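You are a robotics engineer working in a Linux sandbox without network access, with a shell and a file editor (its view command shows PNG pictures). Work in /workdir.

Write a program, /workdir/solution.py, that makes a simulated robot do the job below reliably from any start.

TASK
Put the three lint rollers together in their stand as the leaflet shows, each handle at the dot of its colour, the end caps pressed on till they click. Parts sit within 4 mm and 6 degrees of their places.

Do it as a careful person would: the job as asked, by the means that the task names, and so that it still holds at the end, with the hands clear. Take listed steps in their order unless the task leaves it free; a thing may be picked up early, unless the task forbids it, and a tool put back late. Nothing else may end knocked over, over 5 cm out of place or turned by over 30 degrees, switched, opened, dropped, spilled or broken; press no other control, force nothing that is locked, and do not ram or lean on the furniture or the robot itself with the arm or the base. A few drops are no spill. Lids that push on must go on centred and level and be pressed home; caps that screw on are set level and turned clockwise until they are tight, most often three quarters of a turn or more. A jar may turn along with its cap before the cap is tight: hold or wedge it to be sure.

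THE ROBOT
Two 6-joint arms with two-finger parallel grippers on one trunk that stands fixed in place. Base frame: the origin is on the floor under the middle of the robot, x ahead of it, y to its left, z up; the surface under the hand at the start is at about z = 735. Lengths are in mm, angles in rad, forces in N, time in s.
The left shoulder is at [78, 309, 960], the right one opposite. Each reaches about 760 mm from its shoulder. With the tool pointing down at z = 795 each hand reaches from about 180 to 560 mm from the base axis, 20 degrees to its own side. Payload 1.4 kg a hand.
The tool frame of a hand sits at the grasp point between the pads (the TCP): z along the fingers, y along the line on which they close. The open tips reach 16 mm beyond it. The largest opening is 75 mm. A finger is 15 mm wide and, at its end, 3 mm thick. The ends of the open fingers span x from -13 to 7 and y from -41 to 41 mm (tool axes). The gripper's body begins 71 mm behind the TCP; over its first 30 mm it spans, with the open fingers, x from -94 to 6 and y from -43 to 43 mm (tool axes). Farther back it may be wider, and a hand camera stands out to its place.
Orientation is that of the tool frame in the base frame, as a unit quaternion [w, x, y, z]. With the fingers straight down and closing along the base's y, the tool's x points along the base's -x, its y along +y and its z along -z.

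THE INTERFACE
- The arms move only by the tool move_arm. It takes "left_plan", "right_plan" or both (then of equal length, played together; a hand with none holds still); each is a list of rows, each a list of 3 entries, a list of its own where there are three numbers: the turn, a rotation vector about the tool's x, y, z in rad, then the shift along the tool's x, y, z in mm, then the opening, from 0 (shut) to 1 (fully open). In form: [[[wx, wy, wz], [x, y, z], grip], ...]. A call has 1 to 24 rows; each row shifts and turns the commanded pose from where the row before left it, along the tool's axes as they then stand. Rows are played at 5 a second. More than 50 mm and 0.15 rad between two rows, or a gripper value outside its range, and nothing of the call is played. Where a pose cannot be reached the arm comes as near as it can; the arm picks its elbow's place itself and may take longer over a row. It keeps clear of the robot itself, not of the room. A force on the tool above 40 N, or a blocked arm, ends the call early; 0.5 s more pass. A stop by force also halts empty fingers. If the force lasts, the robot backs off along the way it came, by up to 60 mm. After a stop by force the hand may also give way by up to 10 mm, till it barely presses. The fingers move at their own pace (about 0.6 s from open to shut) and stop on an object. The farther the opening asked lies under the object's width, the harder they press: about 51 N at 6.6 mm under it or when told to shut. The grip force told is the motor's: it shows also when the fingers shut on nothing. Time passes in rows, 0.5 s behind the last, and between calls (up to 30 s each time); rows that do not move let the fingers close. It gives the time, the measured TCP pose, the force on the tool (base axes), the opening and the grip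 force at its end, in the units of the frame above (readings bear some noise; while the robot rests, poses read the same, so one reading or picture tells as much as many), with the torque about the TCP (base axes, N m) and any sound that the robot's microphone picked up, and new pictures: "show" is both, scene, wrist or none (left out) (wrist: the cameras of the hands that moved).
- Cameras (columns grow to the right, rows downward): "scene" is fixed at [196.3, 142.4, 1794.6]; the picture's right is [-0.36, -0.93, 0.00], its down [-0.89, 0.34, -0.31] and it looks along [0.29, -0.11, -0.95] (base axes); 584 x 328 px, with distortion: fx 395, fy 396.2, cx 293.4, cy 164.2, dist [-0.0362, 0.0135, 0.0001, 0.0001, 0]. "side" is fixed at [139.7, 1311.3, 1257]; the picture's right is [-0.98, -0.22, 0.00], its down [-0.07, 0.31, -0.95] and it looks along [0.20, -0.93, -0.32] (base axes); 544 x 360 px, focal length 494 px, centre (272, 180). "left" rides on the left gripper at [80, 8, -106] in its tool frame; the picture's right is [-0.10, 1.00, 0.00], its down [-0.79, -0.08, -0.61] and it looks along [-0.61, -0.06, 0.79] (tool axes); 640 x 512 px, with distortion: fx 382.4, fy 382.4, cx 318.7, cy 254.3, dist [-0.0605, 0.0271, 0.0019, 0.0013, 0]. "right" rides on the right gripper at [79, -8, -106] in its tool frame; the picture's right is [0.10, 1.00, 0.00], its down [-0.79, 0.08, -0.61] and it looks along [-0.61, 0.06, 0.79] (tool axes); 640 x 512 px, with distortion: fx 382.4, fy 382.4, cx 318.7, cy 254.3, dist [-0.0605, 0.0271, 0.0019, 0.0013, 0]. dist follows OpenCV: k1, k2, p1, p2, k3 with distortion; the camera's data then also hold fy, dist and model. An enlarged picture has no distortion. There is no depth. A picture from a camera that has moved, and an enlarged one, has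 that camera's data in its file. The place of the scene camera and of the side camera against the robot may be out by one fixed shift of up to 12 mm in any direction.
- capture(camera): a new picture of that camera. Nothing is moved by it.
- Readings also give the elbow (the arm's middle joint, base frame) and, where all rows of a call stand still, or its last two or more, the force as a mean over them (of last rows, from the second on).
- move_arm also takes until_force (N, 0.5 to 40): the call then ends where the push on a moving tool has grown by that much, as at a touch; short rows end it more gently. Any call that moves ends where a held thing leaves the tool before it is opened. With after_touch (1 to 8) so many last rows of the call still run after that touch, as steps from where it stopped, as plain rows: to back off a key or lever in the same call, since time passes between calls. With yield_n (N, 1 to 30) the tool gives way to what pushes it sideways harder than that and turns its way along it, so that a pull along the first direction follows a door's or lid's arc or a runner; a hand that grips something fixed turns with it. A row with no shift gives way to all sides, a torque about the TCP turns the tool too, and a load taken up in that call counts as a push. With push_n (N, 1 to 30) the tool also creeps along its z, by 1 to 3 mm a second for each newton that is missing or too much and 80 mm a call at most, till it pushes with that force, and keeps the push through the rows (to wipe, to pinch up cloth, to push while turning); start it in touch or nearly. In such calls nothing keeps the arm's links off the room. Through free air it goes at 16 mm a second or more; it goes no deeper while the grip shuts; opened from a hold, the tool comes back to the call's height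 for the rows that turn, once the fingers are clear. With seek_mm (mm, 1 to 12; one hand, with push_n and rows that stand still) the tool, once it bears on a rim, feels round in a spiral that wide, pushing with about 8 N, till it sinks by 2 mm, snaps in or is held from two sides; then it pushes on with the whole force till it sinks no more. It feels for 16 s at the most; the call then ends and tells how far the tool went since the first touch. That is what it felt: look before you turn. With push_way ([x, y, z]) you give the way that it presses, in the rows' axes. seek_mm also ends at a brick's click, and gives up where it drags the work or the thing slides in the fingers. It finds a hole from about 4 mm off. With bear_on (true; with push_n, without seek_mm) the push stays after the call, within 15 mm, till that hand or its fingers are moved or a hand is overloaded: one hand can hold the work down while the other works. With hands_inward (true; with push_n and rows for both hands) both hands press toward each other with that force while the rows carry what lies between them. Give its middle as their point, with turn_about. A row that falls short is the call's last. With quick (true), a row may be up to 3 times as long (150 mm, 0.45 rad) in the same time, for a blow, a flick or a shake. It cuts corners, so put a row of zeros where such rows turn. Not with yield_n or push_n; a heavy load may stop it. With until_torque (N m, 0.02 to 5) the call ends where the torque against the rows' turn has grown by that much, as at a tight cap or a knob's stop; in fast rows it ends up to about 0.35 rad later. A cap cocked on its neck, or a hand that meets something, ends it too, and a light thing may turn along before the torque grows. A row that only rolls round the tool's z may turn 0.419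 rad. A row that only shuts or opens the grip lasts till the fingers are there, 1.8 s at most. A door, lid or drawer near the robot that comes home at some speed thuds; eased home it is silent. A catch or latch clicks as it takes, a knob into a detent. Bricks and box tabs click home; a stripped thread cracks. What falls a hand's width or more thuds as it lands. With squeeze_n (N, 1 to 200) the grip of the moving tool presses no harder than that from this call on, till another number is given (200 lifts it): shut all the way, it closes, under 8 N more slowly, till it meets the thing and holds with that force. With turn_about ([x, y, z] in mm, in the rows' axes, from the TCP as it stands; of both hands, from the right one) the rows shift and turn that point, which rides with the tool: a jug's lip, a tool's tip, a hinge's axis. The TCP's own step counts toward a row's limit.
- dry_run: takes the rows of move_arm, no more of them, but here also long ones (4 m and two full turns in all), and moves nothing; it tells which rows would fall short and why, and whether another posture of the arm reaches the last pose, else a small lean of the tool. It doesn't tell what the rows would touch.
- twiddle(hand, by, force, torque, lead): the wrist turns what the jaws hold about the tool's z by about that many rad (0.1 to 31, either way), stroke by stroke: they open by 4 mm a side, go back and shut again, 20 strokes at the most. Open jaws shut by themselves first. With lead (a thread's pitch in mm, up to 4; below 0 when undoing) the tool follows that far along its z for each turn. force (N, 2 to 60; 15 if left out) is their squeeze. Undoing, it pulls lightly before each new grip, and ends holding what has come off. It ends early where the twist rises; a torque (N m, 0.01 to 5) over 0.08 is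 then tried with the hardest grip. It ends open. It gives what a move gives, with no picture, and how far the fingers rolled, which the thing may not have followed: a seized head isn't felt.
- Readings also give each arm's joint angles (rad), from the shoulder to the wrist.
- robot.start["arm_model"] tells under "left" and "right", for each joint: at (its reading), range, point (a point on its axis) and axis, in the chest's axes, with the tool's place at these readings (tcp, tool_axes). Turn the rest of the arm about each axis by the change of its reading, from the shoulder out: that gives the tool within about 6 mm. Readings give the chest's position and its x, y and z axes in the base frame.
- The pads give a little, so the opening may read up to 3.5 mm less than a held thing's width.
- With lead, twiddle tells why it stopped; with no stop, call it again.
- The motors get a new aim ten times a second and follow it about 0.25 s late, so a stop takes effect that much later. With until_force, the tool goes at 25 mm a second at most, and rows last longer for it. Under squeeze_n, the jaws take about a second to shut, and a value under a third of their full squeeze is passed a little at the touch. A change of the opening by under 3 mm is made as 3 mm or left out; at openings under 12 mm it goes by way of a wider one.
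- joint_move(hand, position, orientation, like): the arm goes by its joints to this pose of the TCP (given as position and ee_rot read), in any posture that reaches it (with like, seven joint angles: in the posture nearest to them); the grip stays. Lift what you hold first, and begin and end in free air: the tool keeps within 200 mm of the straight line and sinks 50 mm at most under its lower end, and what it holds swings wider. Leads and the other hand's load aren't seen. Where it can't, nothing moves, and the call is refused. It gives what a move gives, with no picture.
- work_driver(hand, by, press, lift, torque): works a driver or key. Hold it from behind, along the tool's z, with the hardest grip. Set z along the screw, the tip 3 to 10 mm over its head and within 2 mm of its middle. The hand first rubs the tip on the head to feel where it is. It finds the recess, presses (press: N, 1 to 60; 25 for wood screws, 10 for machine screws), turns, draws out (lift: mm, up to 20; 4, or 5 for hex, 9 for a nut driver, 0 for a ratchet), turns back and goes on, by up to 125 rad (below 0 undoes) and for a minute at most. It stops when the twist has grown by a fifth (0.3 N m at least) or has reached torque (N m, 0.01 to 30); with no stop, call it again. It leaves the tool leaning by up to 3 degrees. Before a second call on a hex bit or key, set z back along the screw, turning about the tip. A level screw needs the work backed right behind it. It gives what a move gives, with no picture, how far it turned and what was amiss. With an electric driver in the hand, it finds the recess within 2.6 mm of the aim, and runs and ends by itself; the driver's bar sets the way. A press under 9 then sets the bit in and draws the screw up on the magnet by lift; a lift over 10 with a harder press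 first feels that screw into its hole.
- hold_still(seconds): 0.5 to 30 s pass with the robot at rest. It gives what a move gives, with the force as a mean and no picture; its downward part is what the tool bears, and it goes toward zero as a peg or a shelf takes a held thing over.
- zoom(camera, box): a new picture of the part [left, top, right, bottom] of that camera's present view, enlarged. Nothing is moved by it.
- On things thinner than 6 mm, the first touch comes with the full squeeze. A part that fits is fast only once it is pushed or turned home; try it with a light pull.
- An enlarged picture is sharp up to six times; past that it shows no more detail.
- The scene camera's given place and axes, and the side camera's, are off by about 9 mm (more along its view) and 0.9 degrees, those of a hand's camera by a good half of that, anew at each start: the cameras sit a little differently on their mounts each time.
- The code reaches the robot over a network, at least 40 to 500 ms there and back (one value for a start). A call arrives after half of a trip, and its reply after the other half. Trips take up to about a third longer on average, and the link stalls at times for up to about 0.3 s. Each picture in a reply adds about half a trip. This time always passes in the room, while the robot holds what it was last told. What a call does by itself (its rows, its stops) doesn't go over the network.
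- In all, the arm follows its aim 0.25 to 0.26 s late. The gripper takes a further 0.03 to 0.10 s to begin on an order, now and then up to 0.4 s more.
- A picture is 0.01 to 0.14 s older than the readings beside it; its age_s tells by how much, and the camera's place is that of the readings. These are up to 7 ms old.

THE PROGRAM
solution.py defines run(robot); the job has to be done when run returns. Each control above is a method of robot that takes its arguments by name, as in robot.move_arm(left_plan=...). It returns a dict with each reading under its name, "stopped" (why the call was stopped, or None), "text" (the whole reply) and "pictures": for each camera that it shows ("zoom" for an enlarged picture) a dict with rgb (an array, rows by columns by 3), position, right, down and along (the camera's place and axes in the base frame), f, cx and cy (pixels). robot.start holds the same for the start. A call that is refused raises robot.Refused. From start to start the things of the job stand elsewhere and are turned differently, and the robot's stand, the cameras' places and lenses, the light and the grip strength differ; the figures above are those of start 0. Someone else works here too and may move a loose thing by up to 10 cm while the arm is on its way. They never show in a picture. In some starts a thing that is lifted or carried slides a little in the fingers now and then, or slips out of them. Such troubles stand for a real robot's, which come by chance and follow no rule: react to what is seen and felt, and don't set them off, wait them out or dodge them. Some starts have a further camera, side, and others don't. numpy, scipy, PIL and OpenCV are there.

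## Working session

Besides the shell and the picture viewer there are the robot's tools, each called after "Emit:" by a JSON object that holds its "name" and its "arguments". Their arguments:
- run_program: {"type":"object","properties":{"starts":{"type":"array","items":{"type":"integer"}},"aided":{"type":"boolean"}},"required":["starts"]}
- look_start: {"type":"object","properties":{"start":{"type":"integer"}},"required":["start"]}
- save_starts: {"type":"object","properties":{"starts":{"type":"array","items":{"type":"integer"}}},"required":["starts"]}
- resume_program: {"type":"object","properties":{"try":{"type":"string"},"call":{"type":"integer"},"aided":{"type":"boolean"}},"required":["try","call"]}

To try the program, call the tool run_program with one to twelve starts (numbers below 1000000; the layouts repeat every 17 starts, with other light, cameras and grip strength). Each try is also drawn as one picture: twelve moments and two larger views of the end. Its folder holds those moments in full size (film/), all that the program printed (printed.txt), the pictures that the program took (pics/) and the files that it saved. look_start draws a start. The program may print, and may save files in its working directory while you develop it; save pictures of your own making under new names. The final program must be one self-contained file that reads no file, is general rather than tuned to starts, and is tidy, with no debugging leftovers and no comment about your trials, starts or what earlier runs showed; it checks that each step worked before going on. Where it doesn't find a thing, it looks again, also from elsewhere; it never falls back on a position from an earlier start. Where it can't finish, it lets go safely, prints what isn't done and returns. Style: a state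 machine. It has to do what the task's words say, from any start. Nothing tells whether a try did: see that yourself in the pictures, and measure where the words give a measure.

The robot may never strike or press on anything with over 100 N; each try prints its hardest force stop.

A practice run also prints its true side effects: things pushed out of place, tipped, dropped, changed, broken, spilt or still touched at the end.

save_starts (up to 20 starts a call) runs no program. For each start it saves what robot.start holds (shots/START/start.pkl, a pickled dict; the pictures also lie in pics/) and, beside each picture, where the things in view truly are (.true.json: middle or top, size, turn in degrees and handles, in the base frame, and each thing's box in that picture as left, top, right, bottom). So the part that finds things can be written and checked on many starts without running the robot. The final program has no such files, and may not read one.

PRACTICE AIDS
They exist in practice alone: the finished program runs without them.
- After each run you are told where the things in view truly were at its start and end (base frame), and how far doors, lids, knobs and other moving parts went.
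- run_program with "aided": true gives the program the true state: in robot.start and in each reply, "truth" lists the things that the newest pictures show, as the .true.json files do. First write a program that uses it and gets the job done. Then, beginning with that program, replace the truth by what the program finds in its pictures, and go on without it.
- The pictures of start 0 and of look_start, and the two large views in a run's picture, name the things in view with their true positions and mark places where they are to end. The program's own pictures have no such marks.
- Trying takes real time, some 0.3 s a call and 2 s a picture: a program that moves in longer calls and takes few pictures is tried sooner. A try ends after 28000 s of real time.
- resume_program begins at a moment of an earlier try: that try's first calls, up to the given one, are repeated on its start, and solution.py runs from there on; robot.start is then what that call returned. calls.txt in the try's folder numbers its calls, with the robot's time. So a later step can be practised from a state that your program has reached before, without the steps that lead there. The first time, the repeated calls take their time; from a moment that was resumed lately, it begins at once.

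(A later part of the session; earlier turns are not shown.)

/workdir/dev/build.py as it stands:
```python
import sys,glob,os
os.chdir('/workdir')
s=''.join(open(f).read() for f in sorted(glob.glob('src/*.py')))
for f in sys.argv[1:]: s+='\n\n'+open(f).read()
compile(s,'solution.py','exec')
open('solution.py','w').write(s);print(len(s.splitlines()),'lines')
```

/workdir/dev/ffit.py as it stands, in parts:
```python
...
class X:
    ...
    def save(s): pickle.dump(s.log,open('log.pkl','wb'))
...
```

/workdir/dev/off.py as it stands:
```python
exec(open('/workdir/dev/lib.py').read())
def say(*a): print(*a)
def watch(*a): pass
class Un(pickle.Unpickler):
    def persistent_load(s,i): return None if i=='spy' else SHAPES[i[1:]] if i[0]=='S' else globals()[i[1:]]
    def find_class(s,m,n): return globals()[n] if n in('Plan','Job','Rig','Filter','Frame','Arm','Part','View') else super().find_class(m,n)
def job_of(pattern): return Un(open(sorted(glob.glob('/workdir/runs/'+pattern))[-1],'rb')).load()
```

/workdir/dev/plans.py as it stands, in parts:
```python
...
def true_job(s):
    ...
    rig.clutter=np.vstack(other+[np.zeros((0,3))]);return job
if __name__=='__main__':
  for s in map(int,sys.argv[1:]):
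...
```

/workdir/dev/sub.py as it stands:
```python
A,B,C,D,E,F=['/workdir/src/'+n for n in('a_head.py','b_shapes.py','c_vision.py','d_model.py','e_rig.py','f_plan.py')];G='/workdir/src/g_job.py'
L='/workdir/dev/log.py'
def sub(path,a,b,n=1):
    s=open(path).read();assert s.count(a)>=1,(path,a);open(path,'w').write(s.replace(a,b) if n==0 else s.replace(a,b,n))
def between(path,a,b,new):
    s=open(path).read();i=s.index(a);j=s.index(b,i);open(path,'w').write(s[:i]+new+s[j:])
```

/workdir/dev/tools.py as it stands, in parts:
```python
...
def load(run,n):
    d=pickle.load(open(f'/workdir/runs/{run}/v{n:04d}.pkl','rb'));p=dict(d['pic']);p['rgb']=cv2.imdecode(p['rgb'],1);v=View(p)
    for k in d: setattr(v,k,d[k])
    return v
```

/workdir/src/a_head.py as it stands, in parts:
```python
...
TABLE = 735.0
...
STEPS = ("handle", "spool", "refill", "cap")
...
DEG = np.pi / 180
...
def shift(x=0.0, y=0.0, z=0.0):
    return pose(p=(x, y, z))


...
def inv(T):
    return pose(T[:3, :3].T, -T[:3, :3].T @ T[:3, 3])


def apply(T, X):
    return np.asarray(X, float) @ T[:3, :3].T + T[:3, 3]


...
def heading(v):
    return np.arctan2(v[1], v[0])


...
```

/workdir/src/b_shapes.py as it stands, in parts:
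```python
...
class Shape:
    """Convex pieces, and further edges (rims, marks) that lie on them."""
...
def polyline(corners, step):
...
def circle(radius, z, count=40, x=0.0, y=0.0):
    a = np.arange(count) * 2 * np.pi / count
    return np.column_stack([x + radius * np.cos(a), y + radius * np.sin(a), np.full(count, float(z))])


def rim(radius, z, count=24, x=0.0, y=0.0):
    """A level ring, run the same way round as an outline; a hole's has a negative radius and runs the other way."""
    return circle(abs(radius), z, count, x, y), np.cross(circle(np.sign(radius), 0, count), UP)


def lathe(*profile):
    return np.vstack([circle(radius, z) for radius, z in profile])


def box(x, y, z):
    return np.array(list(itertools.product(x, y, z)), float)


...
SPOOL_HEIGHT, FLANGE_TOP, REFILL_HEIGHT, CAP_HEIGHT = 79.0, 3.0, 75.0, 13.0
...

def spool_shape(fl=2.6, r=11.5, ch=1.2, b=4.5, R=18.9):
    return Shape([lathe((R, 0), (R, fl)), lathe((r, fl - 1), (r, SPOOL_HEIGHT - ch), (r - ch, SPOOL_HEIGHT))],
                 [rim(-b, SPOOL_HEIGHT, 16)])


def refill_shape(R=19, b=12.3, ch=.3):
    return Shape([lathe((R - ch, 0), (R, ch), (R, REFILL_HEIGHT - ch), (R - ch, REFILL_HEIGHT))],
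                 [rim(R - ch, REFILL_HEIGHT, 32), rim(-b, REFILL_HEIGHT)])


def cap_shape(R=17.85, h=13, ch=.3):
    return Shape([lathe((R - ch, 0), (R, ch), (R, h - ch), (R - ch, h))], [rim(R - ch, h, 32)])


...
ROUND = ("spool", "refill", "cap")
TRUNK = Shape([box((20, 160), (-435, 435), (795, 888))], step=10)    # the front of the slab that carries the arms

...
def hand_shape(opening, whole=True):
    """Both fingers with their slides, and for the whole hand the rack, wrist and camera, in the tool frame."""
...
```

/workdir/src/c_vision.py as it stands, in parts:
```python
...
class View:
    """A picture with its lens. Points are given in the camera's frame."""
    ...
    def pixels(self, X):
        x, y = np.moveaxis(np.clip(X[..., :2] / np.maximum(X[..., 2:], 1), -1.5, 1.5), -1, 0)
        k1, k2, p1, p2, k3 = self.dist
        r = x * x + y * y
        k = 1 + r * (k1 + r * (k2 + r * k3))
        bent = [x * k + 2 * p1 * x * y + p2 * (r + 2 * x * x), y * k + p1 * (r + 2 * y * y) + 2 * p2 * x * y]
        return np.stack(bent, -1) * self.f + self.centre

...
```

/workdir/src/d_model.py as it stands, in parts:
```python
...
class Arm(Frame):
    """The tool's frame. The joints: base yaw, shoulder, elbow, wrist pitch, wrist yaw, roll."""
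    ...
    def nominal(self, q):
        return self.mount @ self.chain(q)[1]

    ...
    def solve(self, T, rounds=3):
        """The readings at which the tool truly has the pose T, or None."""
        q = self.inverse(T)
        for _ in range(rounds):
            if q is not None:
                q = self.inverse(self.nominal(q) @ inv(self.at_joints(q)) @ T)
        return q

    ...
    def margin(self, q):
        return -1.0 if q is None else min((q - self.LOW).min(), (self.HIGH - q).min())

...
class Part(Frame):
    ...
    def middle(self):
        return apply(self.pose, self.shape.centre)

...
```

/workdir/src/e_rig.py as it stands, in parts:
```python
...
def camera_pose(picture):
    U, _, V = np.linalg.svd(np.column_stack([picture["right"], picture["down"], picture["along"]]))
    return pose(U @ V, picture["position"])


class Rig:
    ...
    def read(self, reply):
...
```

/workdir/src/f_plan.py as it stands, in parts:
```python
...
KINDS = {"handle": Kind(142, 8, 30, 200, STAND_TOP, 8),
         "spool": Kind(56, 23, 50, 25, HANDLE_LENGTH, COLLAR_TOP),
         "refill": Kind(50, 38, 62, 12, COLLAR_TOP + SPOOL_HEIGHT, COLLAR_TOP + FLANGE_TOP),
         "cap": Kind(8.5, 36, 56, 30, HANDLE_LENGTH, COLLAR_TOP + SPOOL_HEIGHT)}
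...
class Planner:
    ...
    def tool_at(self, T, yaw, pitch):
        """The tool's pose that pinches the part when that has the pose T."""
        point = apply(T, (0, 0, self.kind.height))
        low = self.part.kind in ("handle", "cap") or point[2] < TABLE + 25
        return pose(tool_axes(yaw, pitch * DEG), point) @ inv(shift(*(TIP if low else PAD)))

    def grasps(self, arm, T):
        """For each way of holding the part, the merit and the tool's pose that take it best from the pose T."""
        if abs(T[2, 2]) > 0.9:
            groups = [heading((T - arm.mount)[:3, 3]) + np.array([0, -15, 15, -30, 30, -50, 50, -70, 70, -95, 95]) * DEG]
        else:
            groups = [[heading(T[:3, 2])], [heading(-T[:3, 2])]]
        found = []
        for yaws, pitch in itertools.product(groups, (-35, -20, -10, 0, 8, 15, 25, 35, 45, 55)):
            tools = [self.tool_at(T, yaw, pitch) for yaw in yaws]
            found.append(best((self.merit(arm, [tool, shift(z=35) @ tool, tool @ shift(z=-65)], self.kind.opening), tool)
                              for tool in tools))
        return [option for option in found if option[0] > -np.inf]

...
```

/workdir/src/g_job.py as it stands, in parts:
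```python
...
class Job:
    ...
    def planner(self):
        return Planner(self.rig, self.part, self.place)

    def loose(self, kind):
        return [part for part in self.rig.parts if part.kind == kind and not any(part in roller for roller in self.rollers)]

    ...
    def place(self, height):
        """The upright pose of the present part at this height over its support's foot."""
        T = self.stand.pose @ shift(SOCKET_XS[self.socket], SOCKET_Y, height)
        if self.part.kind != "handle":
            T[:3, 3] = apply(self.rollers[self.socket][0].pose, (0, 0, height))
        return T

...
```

```bash
cd /workdir && python3 dev/build.py >/dev/null; cat dev/lib.py; cat > tmp/p1.py <<'EOF'
import sys
sys.argv=['x']
src=open('/workdir/dev/plans.py').read().replace("if __name__=='__main__':","if False:")
exec(src)
for s in (14,13,12,11,16):
    job=true_job(s);rig=job.rig
    hs=job.loose('handle')
    for step,kind in enumerate(STEPS[:3]):
        for k,part in enumerate([p for p in job.loose(kind) if not p.lost]):
            job.part,job.socket=part,k;part.T=job.place(KINDS[kind].seat);job.rollers[k].append(part)
    part=min([p for p in job.loose('cap') if not p.lost],key=lambda p:p.middle[0]);job.part,job.socket=part,0
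    pl=job.planner();print(s,part.middle,job.stand.middle)
    for arm in rig.arms:
        for pitch in (-35,-20,-10,0,8,15):
            row=[]
            for dy in (0,-15,15,-30,30,-50,50,-70,70,-95,95):
                yaw=heading((part.pose-arm.mount)[:3,3])+dy*DEG
                tool=pl.tool_at(part.pose,yaw,pitch);poses=[tool,shift(z=35)@tool,tool@shift(z=-65)]
                m=min(arm.margin(arm.solve(T,1)) for T in poses);hand=hand_shape(56)
                gap=min(hand.gap(pl.cloud,T) for T in poses);h=(apply(tool,hand.points)[:,2]-TABLE)[hand.points[:,2]<0].min()
                row.append(f'{yaw/DEG:.0f}:m{m:.2f},g{gap:.0f},h{h:.0f}')
            print('  ',arm.name,pitch,' '.join(r for r in row if ',g-' not in r and 'm-' not in r))
EOF
python3 tmp/p1.py
```

```text
import glob
exec(''.join(open(f).read() for f in sorted(glob.glob('/workdir/src/*.py')))+open('/workdir/dev/tools.py').read())
14 [186.  -10.  741.5] [393. 132. 758.]
   left -35 
   left -20 
   left -10 
   left 0 
   left 8 
   left 15 
   right -35 -3:m0.32,g2,h1
   right -20 
   right -10 
   right 0 
   right 8 
   right 15 
13 [197.  -13.  741.5] [393. 241. 758.]
   left -35 
   left -20 
   left -10 
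   left 0 
   left 8 
   left 15 
   right -35 -31:m0.69,g3,h1
   right -20 
   right -10 
   right 0 
   right 8 
   right 15 
12 [ 204.  -103.   741.5] [411. 230. 758.]
   left -35 
   left -20 
   left -10 
   left 0 
   left 8 
   left 15 
   right -35 -16:m0.48,g11,h1 -41:m0.75,g9,h1
   right -20 
   right -10 
   right 0 
   right 8 
   right 15 
11 [ 199.  -252.   741.5] [394. 169. 758.]
   left -35 
   left -20 
   left -10 
   left 0 
   left 8 
   left 15 
   right -35 19:m0.41,g7,h1 4:m0.42,g10,h1 34:m0.42,g5,h1 -11:m0.45,g8,h1 49:m0.45,g5,h1 -31:m0.52,g6,h1 69:m0.52,g0,h1 -51:m0.62,g4,h1
   right -20 
   right -10 
   right 0 
   right 8 
   right 15 
16 [212.   41.  741.5] [351. 170. 758.]
   left -35 
   left -20 -60:m0.29,g2,h18 -75:m0.30,g3,h18
   left -10 -75:m0.55,g1,h24
   left 0 
   left 8 
   left 15 
   right -35 
   right -20 
   right -10 
   right 0 
   right 8 
   right 15 
```

```bash
cd /workdir && ls shots/14/pics shots/12/pics; python3 -c "
from PIL import Image
im=Image.open('start0/pics/000_side.png').convert('RGB');im=im.resize((im.width*2,im.height*2),Image.LANCZOS);im.save('tmp/side2.png')
im=Image.open('shots/14/pics/000_scene.png').convert('RGB');im=im.resize((im.width*2,im.height*2),Image.LANCZOS);im.save('tmp/sc14.png')"
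```

```text
shots/12/pics:
000_left.json
000_left.png
000_left.true.json
000_right.json
000_right.png
000_right.true.json
000_scene.json
000_scene.png
000_scene.true.json
000_side.json
000_side.png
000_side.true.json

shots/14/pics:
000_left.json
000_left.png
000_left.true.json
000_right.json
000_right.png
000_right.true.json
000_scene.json
000_scene.png
000_scene.true.json
000_side.json
000_side.png
000_side.true.json
```

View /workdir/tmp/side2.png

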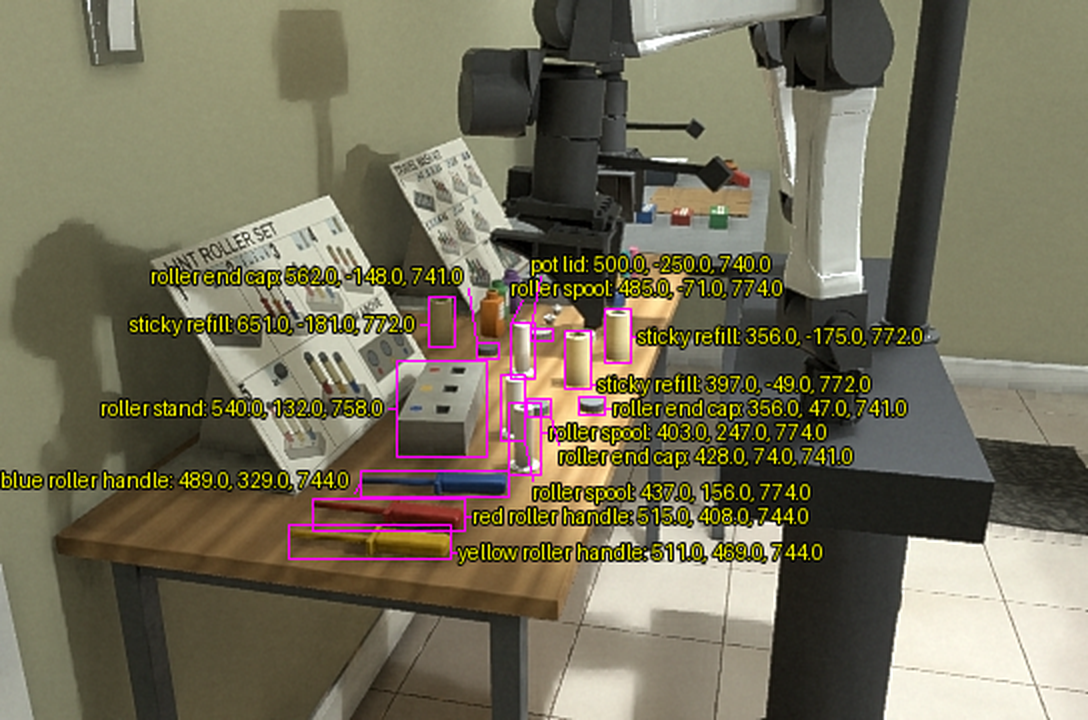

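View /workdir/tmp/sc14.png

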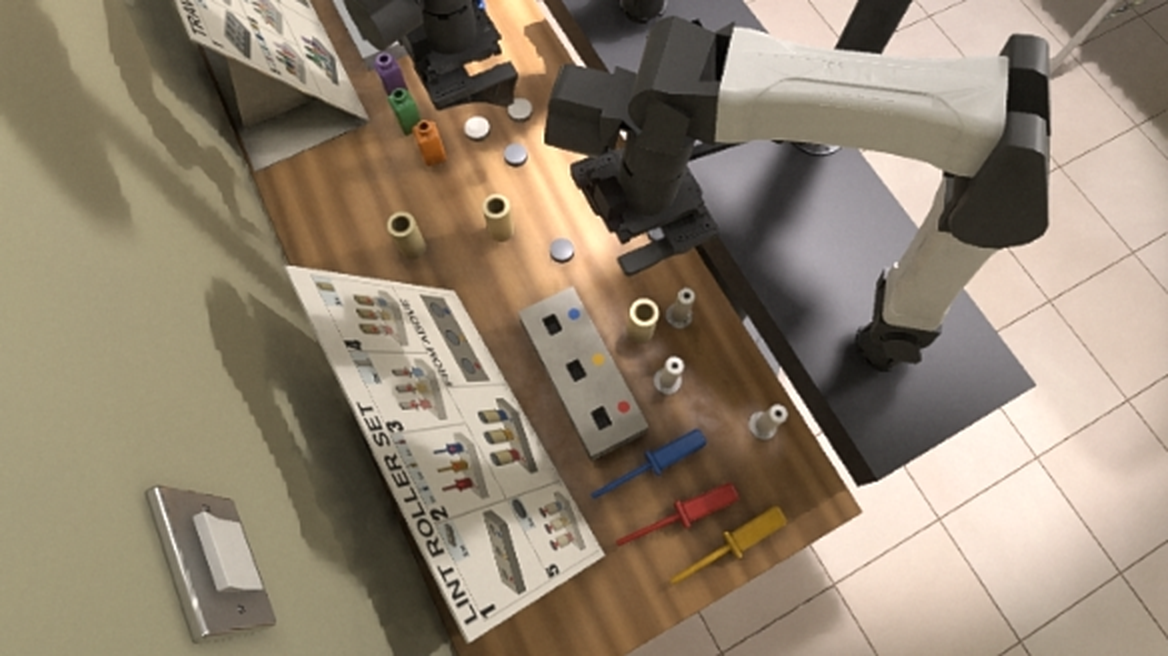

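```bash
cd /workdir && cat > tmp/p2.py <<'EOF'
exec(open('/workdir/dev/off.py').read())
ims=[]
for s in (0,12,14):
    st=pickle.load(open(f'/workdir/shots/{s}/start.pkl','rb'));pic=st['pictures']['side'];v=View(pic);C=inv(camera_pose(pic));im=cv2.resize(pic['rgb'],None,fx=3,fy=3,interpolation=cv2.INTER_CUBIC)
    def draw(X,c):
        for p in v.pixels(apply(C,X)): cv2.circle(im,(int(p[0]*3+1),int(p[1]*3+1)),2,c,-1)
    for z,c in ((856.5,(0,255,0)),(888,(255,0,255)),(795,(0,255,255))):
        draw(polyline([(160,-435,z),(160,435,z),(-120,435,z)],8)[0],c)
    q=np.delete(st['left_joint angles'],2);T=Arm('left',1).nominal(q)
    for b in (box((6, 98), (-24, 24), (-126, -88)),box((-94, 6), (-50, 50), (-260, -101)),[(80,8,-106)]): draw(apply(T,b),(255,0,0))
    ims.append(im[:900,600:1600]);print(pic['position'],st['chest position'])
cv2.imwrite('/workdir/tmp/o.jpg',cv2.resize(np.hstack(ims),None,fx=.65,fy=.65,interpolation=cv2.INTER_AREA)[...,::-1])
EOF
python3 tmp/p2.py
```

```text
[ 139.7 1311.3 1257. ] [0.1, 0.0, 960.3]
[-137.8  856.6 1141.9] [0.1, -0.0, 960.3]
[  10.9  811.2 1210.3] [0.2, 0.0, 959.9]
```

View /workdir/tmp/o.jpg

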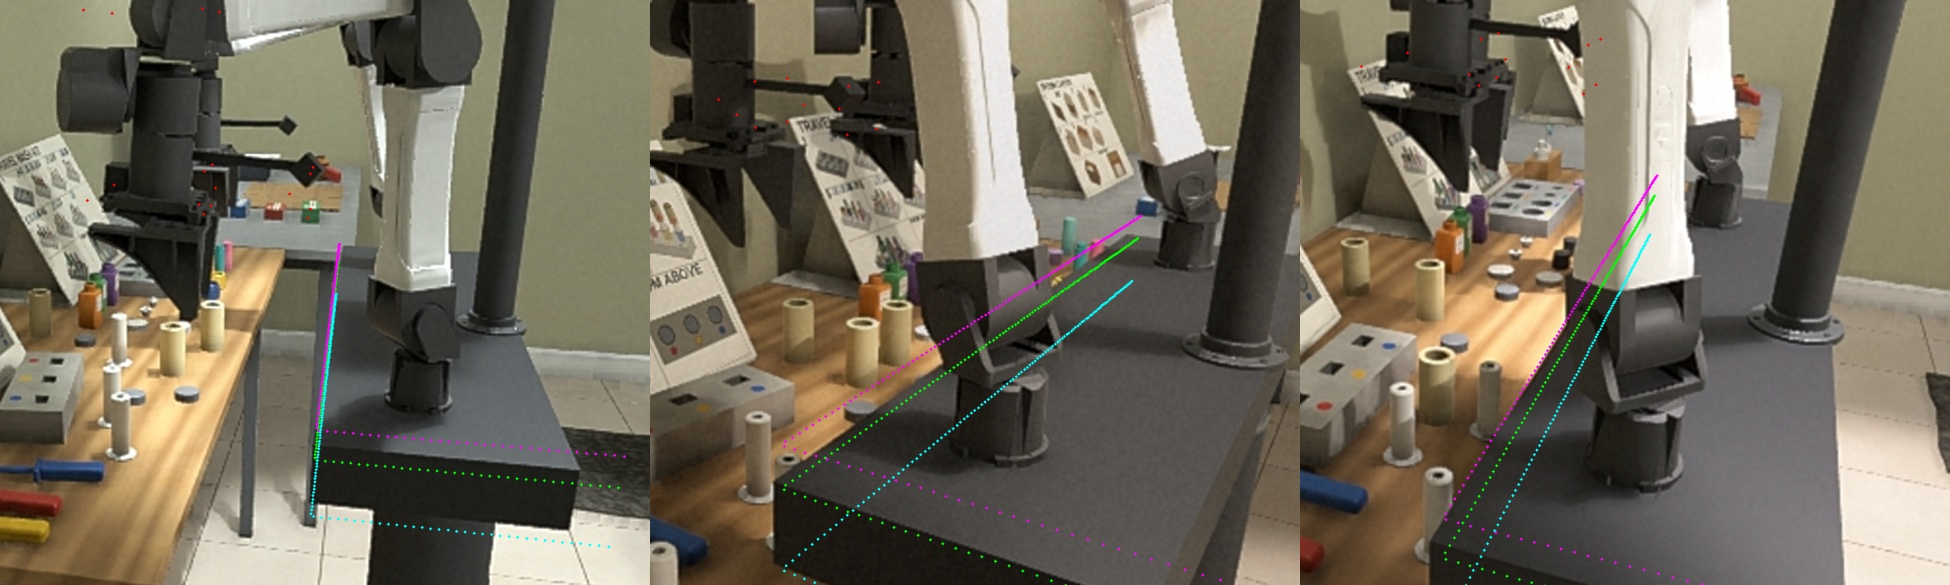

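```bash
cd /workdir && cat > tmp/e.py <<'EOF'
exec(open('/workdir/dev/sub.py').read())
sub(B,"box((20, 160), (-435, 435), (795, 888))","box((20, 160), (-440, 440), (795, 857))")
sub(B,"box((6, 98), (-24, 24), (-126, -88))","box((6, 104), (-26, 26), (-132, -98))")
sub(F,"(-35, -20, -10, 0, 8,","(-28, -20, -10, 0, 8,")
sub(B,"""def spool_shape(fl=2.6, r=11.5, ch=1.2, b=4.5, R=18.9):
    return Shape([lathe((R, 0), (R, fl)), lathe((r, fl - 1), (r, SPOOL_HEIGHT - ch), (r - ch, SPOOL_HEIGHT))],
                 [rim(-b, SPOOL_HEIGHT, 16)])""","""def spool_shape():
    return Shape([lathe((18.9, 0), (18.9, 2.6)), lathe((11.5, 1.6), (11.5, SPOOL_HEIGHT - 1.2), (10.3, SPOOL_HEIGHT))],
                 [rim(-4.5, SPOOL_HEIGHT, 16)])""")
sub(B,"""def refill_shape(R=19, b=12.3, ch=.3):
    return Shape([lathe((R - ch, 0), (R, ch), (R, REFILL_HEIGHT - ch), (R - ch, REFILL_HEIGHT))],
                 [rim(R - ch, REFILL_HEIGHT, 32), rim(-b, REFILL_HEIGHT)])""","""def refill_shape():
    return Shape([lathe((18.7, 0), (19, 0.3), (19, REFILL_HEIGHT - 0.3), (18.7, REFILL_HEIGHT))],
                 [rim(18.7, REFILL_HEIGHT, 32), rim(-12.3, REFILL_HEIGHT)])""")
sub(B,"""def cap_shape(R=17.85, h=13, ch=.3):
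    return Shape([lathe((R - ch, 0), (R, ch), (R, h - ch), (R - ch, h))], [rim(R - ch, h, 32)])""","""def cap_shape():
    return Shape([lathe((17.55, 0), (17.85, 0.3), (17.85, CAP_HEIGHT - 0.3), (17.55, CAP_HEIGHT))], [rim(17.55, CAP_HEIGHT, 32)])""")
EOF
python3 tmp/e.py; (python3 dev/plans.py 11 12 13 14 16 0 1 2 > tmp/pa.txt &  python3 dev/plans.py 3 4 5 6 7 8 9 10 15 > tmp/pb.txt; wait); cat tmp/pa.txt tmp/pb.txt
```

```text
11 12s l52/p-10 l52/p-10 l48/p-10 l42/p15 l38/p8 l45/p25 l39/p8 l45/p25 r45/p35 l38/p25 l38/p25 r17/p-20[ 199 -252]
12 11s l44/p-10 l49/p-10 l47/p-0 l44/p25 l38/p8 l44/p25 l46/p25 l44/p25 l43/p35 l40/p25 l40/p25 l24/p-20
13 11s l39/p-10 l51/p-10 l47/p-0 l43/p25 l46/p25 l44/p25 l46/p25 l44/p25 r44/p45 l37/p25 l40/p25 l24/p-20
14 10s l41/p-10 l50/p-10 l52/p-10 l45/p25 r37/p45 r34/p55 l45/p25 l44/p25 r45/p25 l40/p25 l23/p-20 l39/p35
16 12s l52/p-10 l48/p-0 l48/p-10 r45/p25 l46/p25 l39/p8 r40/p45 r43/p35 l44/p25 r40/p25 l25/p-20 l40/p25
0 6s l46/p8 l42/p15 l40/p15 l43/p35 l45/p35 l46/p25 l44/p35 r36/p55 l44/p45 l39/p35 l40/p25 l37/p45
1 10s l48/p-0 l42/p15 l47/p-0 l45/p25 l45/p25 l45/p25 l45/p25 l44/p25 l42/p45 l40/p25 l39/p25 l40/p25
2 5s l35/p15 l45/p8 l42/p15 l45/p35 l38/p45 l44/p45 l44/p45 l43/p35 r42/p55 l38/p25 l39/p35 l39/p35
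3 8s l45/p8 l44/p8 l41/p15 l34/p15 l46/p25 l45/p25 l46/p25 l43/p25 r42/p55 l38/p35 l40/p25 l40/p25
4 9s l31/p8 l41/p15 l40/p15 l45/p25 l45/p25 l45/p25 l46/p25 l45/p25 l45/p25 l39/p15 l40/p25 l40/p25
5 12s l34/p-0 l50/p-10 l49/p-10 l43/p25 l46/p25 l38/p8 l44/p25 l43/p25 l44/p25 l36/p25 l37/p25 l38/p25
6 9s l42/p-0 l45/p-0 l44/p8 l44/p25 l44/p25 l46/p25 l46/p25 l43/p25 l42/p25 l40/p25 l40/p25 l40/p25
7 6s l31/p15 l45/p8 l37/p25 l45/p35 l45/p35 l44/p35 l46/p25 l42/p35 r34/p55 l40/p25 l40/p25 l39/p35
8 7s l46/p-0 l45/p8 l45/p8 l46/p25 l45/p25 l46/p25 l46/p25 l42/p35 r45/p35 l40/p25 l39/p35 l39/p35
9 10s l52/p-10 l49/p-10 l47/p-0 l45/p25 l45/p25 l45/p25 l45/p25 l44/p25 r44/p45 l39/p25 l40/p25 l40/p25
10 7s l45/p8 l44/p8 l41/p15 l45/p25 l44/p25 l44/p35 l45/p25 l45/p25 l44/p25 l40/p25 l40/p25 l40/p25
15 7s l44/p8 l45/p8 l45/p-0 l45/p25 l46/p25 l46/p25 l43/p35 l45/p25 l45/p35 l40/p25 l40/p25 l40/p25
```

```bash
cd /workdir && rm -f tmp/zoom; python3 dev/build.py dev/log.py
```

```text
1815 lines
```

Emit:
{"name": "run_program", "arguments": {"starts": [14,2], "aided": true}}

```text
start 14: the program ran to its end; ended at 1672 s after 1393 calls; force stops 0; side effects: none; picture: runs/029_start14/film.png
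truly, at the start (base frame, mm): roller stand middle [393.0, 132.0, 758.0], turned -91.0 degrees; red roller handle middle [372.0, 357.0, 744.0], turned -95.0 degrees; roller spool middle [290.0, 193.0, 774.0], turned 3.0 degrees; sticky refill middle [393.0, -124.0, 772.0], turned 51.0 degrees; yellow roller handle middle [334.0, 421.0, 744.0], turned -89.0 degrees; roller spool middle [207.0, 309.0, 774.0], turned -8.0 degrees; sticky refill middle [288.0, 111.0, 772.0], turned 99.0 degrees; blue roller handle middle [373.0, 283.0, 744.0], turned -90.0 degrees; roller spool middle [227.0, 118.0, 774.0], turned 8.0 degrees; sticky refill middle [521.0, -160.0, 772.0], turned 142.0 degrees; roller end cap middle [329.0, -50.0, 741.0], turned 74.0 degrees; roller end cap middle [186.0, -10.0, 741.0], turned 91.0 degrees; roller end cap middle [318.0, -228.0, 741.0], turned 154.0 degrees; conditioner bottle middle [430.0, -290.0, 774.0], turned -96.0 degrees; pot lid middle [350.0, -300.0, 740.0], turned -90.0 degrees; pot lid middle [275.0, -300.0, 740.0], turned -90.0 degrees
truly, at the end (base frame, mm): roller stand middle [393.0, 132.0, 758.0], turned -91.0 degrees; red roller handle middle [402.0, 203.0, 828.0], turned -91.0 degrees; roller spool middle [402.0, 203.0, 864.0], turned 58.0 degrees; sticky refill middle [400.0, 131.0, 865.0], turned 74.0 degrees; yellow roller handle middle [401.0, 132.0, 828.0], turned -91.0 degrees; roller spool middle [400.0, 60.0, 864.0], turned -87.0 degrees; sticky refill middle [403.0, 203.0, 865.0], turned 156.0 degrees; blue roller handle middle [399.0, 60.0, 828.0], turned -91.0 degrees; roller spool middle [401.0, 132.0, 864.0], turned 44.0 degrees; sticky refill middle [400.0, 59.0, 865.0], turned -172.0 degrees;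 roller end cap middle [402.0, 203.0, 911.0], turned 132.0 degrees; roller end cap middle [186.0, -10.0, 741.0], turned 91.0 degrees; roller end cap middle [400.0, 132.0, 911.0], turned -162.0 degrees; toothbrush handle middle [260.0, -660.0, 770.0], turned -90.0 degrees; night cream pot middle [255.0, -513.0, 750.0], turned -90.0 degrees; lip balm middle [255.0, -730.0, 766.0], turned -90.0 degrees
truly, parts that move: light switch rocker turns from -7 (shut) to 7 (open) degrees: 7 at the start, 7 to 7 on the way, 7 at the end
Trouble: the handle does not go on
Trouble: the handle does not go on
Trouble: a handle is not where it was
Trouble: the roller is not where it was
Trouble: the roller is not where it was
Trouble: the roller is not where it was
Trouble: the roller is not where it was
Trouble: the roller is not where it was
Trouble: the roller is not where it was
Trouble: the spool does not go on
Trouble: the spool does not go on
Trouble: the roller is not where it was
Trouble: the roller is not where it was
Trouble: the roller is not where it was
Trouble: the roller is not where it was
Trouble: the spool does not go on
Trouble: the roller is not where it was
Trouble: a cap is not where it was
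Trouble: a cap is not where it was
Trouble: a cap is not where it was
Trouble: a cap is not where it was
Trouble: a cap is not where it was
Trouble: a cap is not where it was
Not done: cap of roller 3

start 2: the program ran to its end; ended at 740 s after 532 calls; force stops 0; side effects: none; picture: runs/029_start2/film.png
truly, at the start (base frame, mm): roller stand middle [557.0, 119.0, 758.0], turned -89.0 degrees; red roller handle middle [497.0, 352.0, 744.0], turned -92.0 degrees; roller spool middle [595.0, -44.0, 774.0], turned 9.0 degrees; sticky refill middle [537.0, -119.0, 772.0], turned 89.0 degrees; yellow roller handle middle [507.0, 415.0, 744.0], turned -95.0 degrees; roller spool middle [427.0, 141.0, 774.0], turned 32.0 degrees; sticky refill middle [368.0, -54.0, 772.0], turned -88.0 degrees; blue roller handle middle [528.0, 278.0, 744.0], turned -94.0 degrees; roller spool middle [387.0, 59.0, 774.0], turned -170.0 degrees; sticky refill middle [479.0, -183.0, 772.0], turned -22.0 degrees; roller end cap middle [477.0, -17.0, 741.0], turned -172.0 degrees; roller end cap middle [456.0, -93.0, 741.0], turned -105.0 degrees; roller end cap middle [379.0, -228.0, 741.0], turned -66.0 degrees; pot lid middle [425.0, -300.0, 740.0], turned -90.0 degrees; bottle cap middle [425.0, -370.0, 747.0], turned -90.0 degrees; pot lid middle [500.0, -300.0, 740.0], turned -90.0 degrees
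truly, at the end (base frame, mm): roller stand middle [557.0, 119.0, 758.0], turned -89.0 degrees; red roller handle middle [563.0, 191.0, 828.0], turned -90.0 degrees; roller spool middle [565.0, 120.0, 864.0], turned -5.0 degrees; sticky refill middle [565.0, 191.0, 865.0], turned 137.0 degrees; yellow roller handle middle [564.0, 120.0, 828.0], turned -89.0 degrees; roller spool middle [564.0, 191.0, 864.0], turned 52.0 degrees; sticky refill middle [565.0, 119.0, 865.0], turned -28.0 degrees; blue roller handle middle [567.0, 47.0, 828.0], turned -89.0 degrees; roller spool middle [567.0, 47.0, 864.0], turned -127.0 degrees; sticky refill middle [567.0, 47.0, 865.0], turned 22.0 degrees; roller end cap middle [563.0, 191.0, 911.0], turned 145.0 degrees; roller end cap middle [564.0, 120.0, 911.0], turned -73.0 degrees; roller end cap middle [567.0, 47.0, 911.0], turned -37.0 degrees; night cream pot middle [405.0, -513.0, 750.0], turned -90.0 degrees; toothbrush handle middle [410.0, -660.0, 770.0], turned -90.0 degrees; lip balm middle [405.0, -730.0, 766.0], turned -90.0 degrees
Trouble: a handle is not where it was
All three rollers are together in their stand.
```

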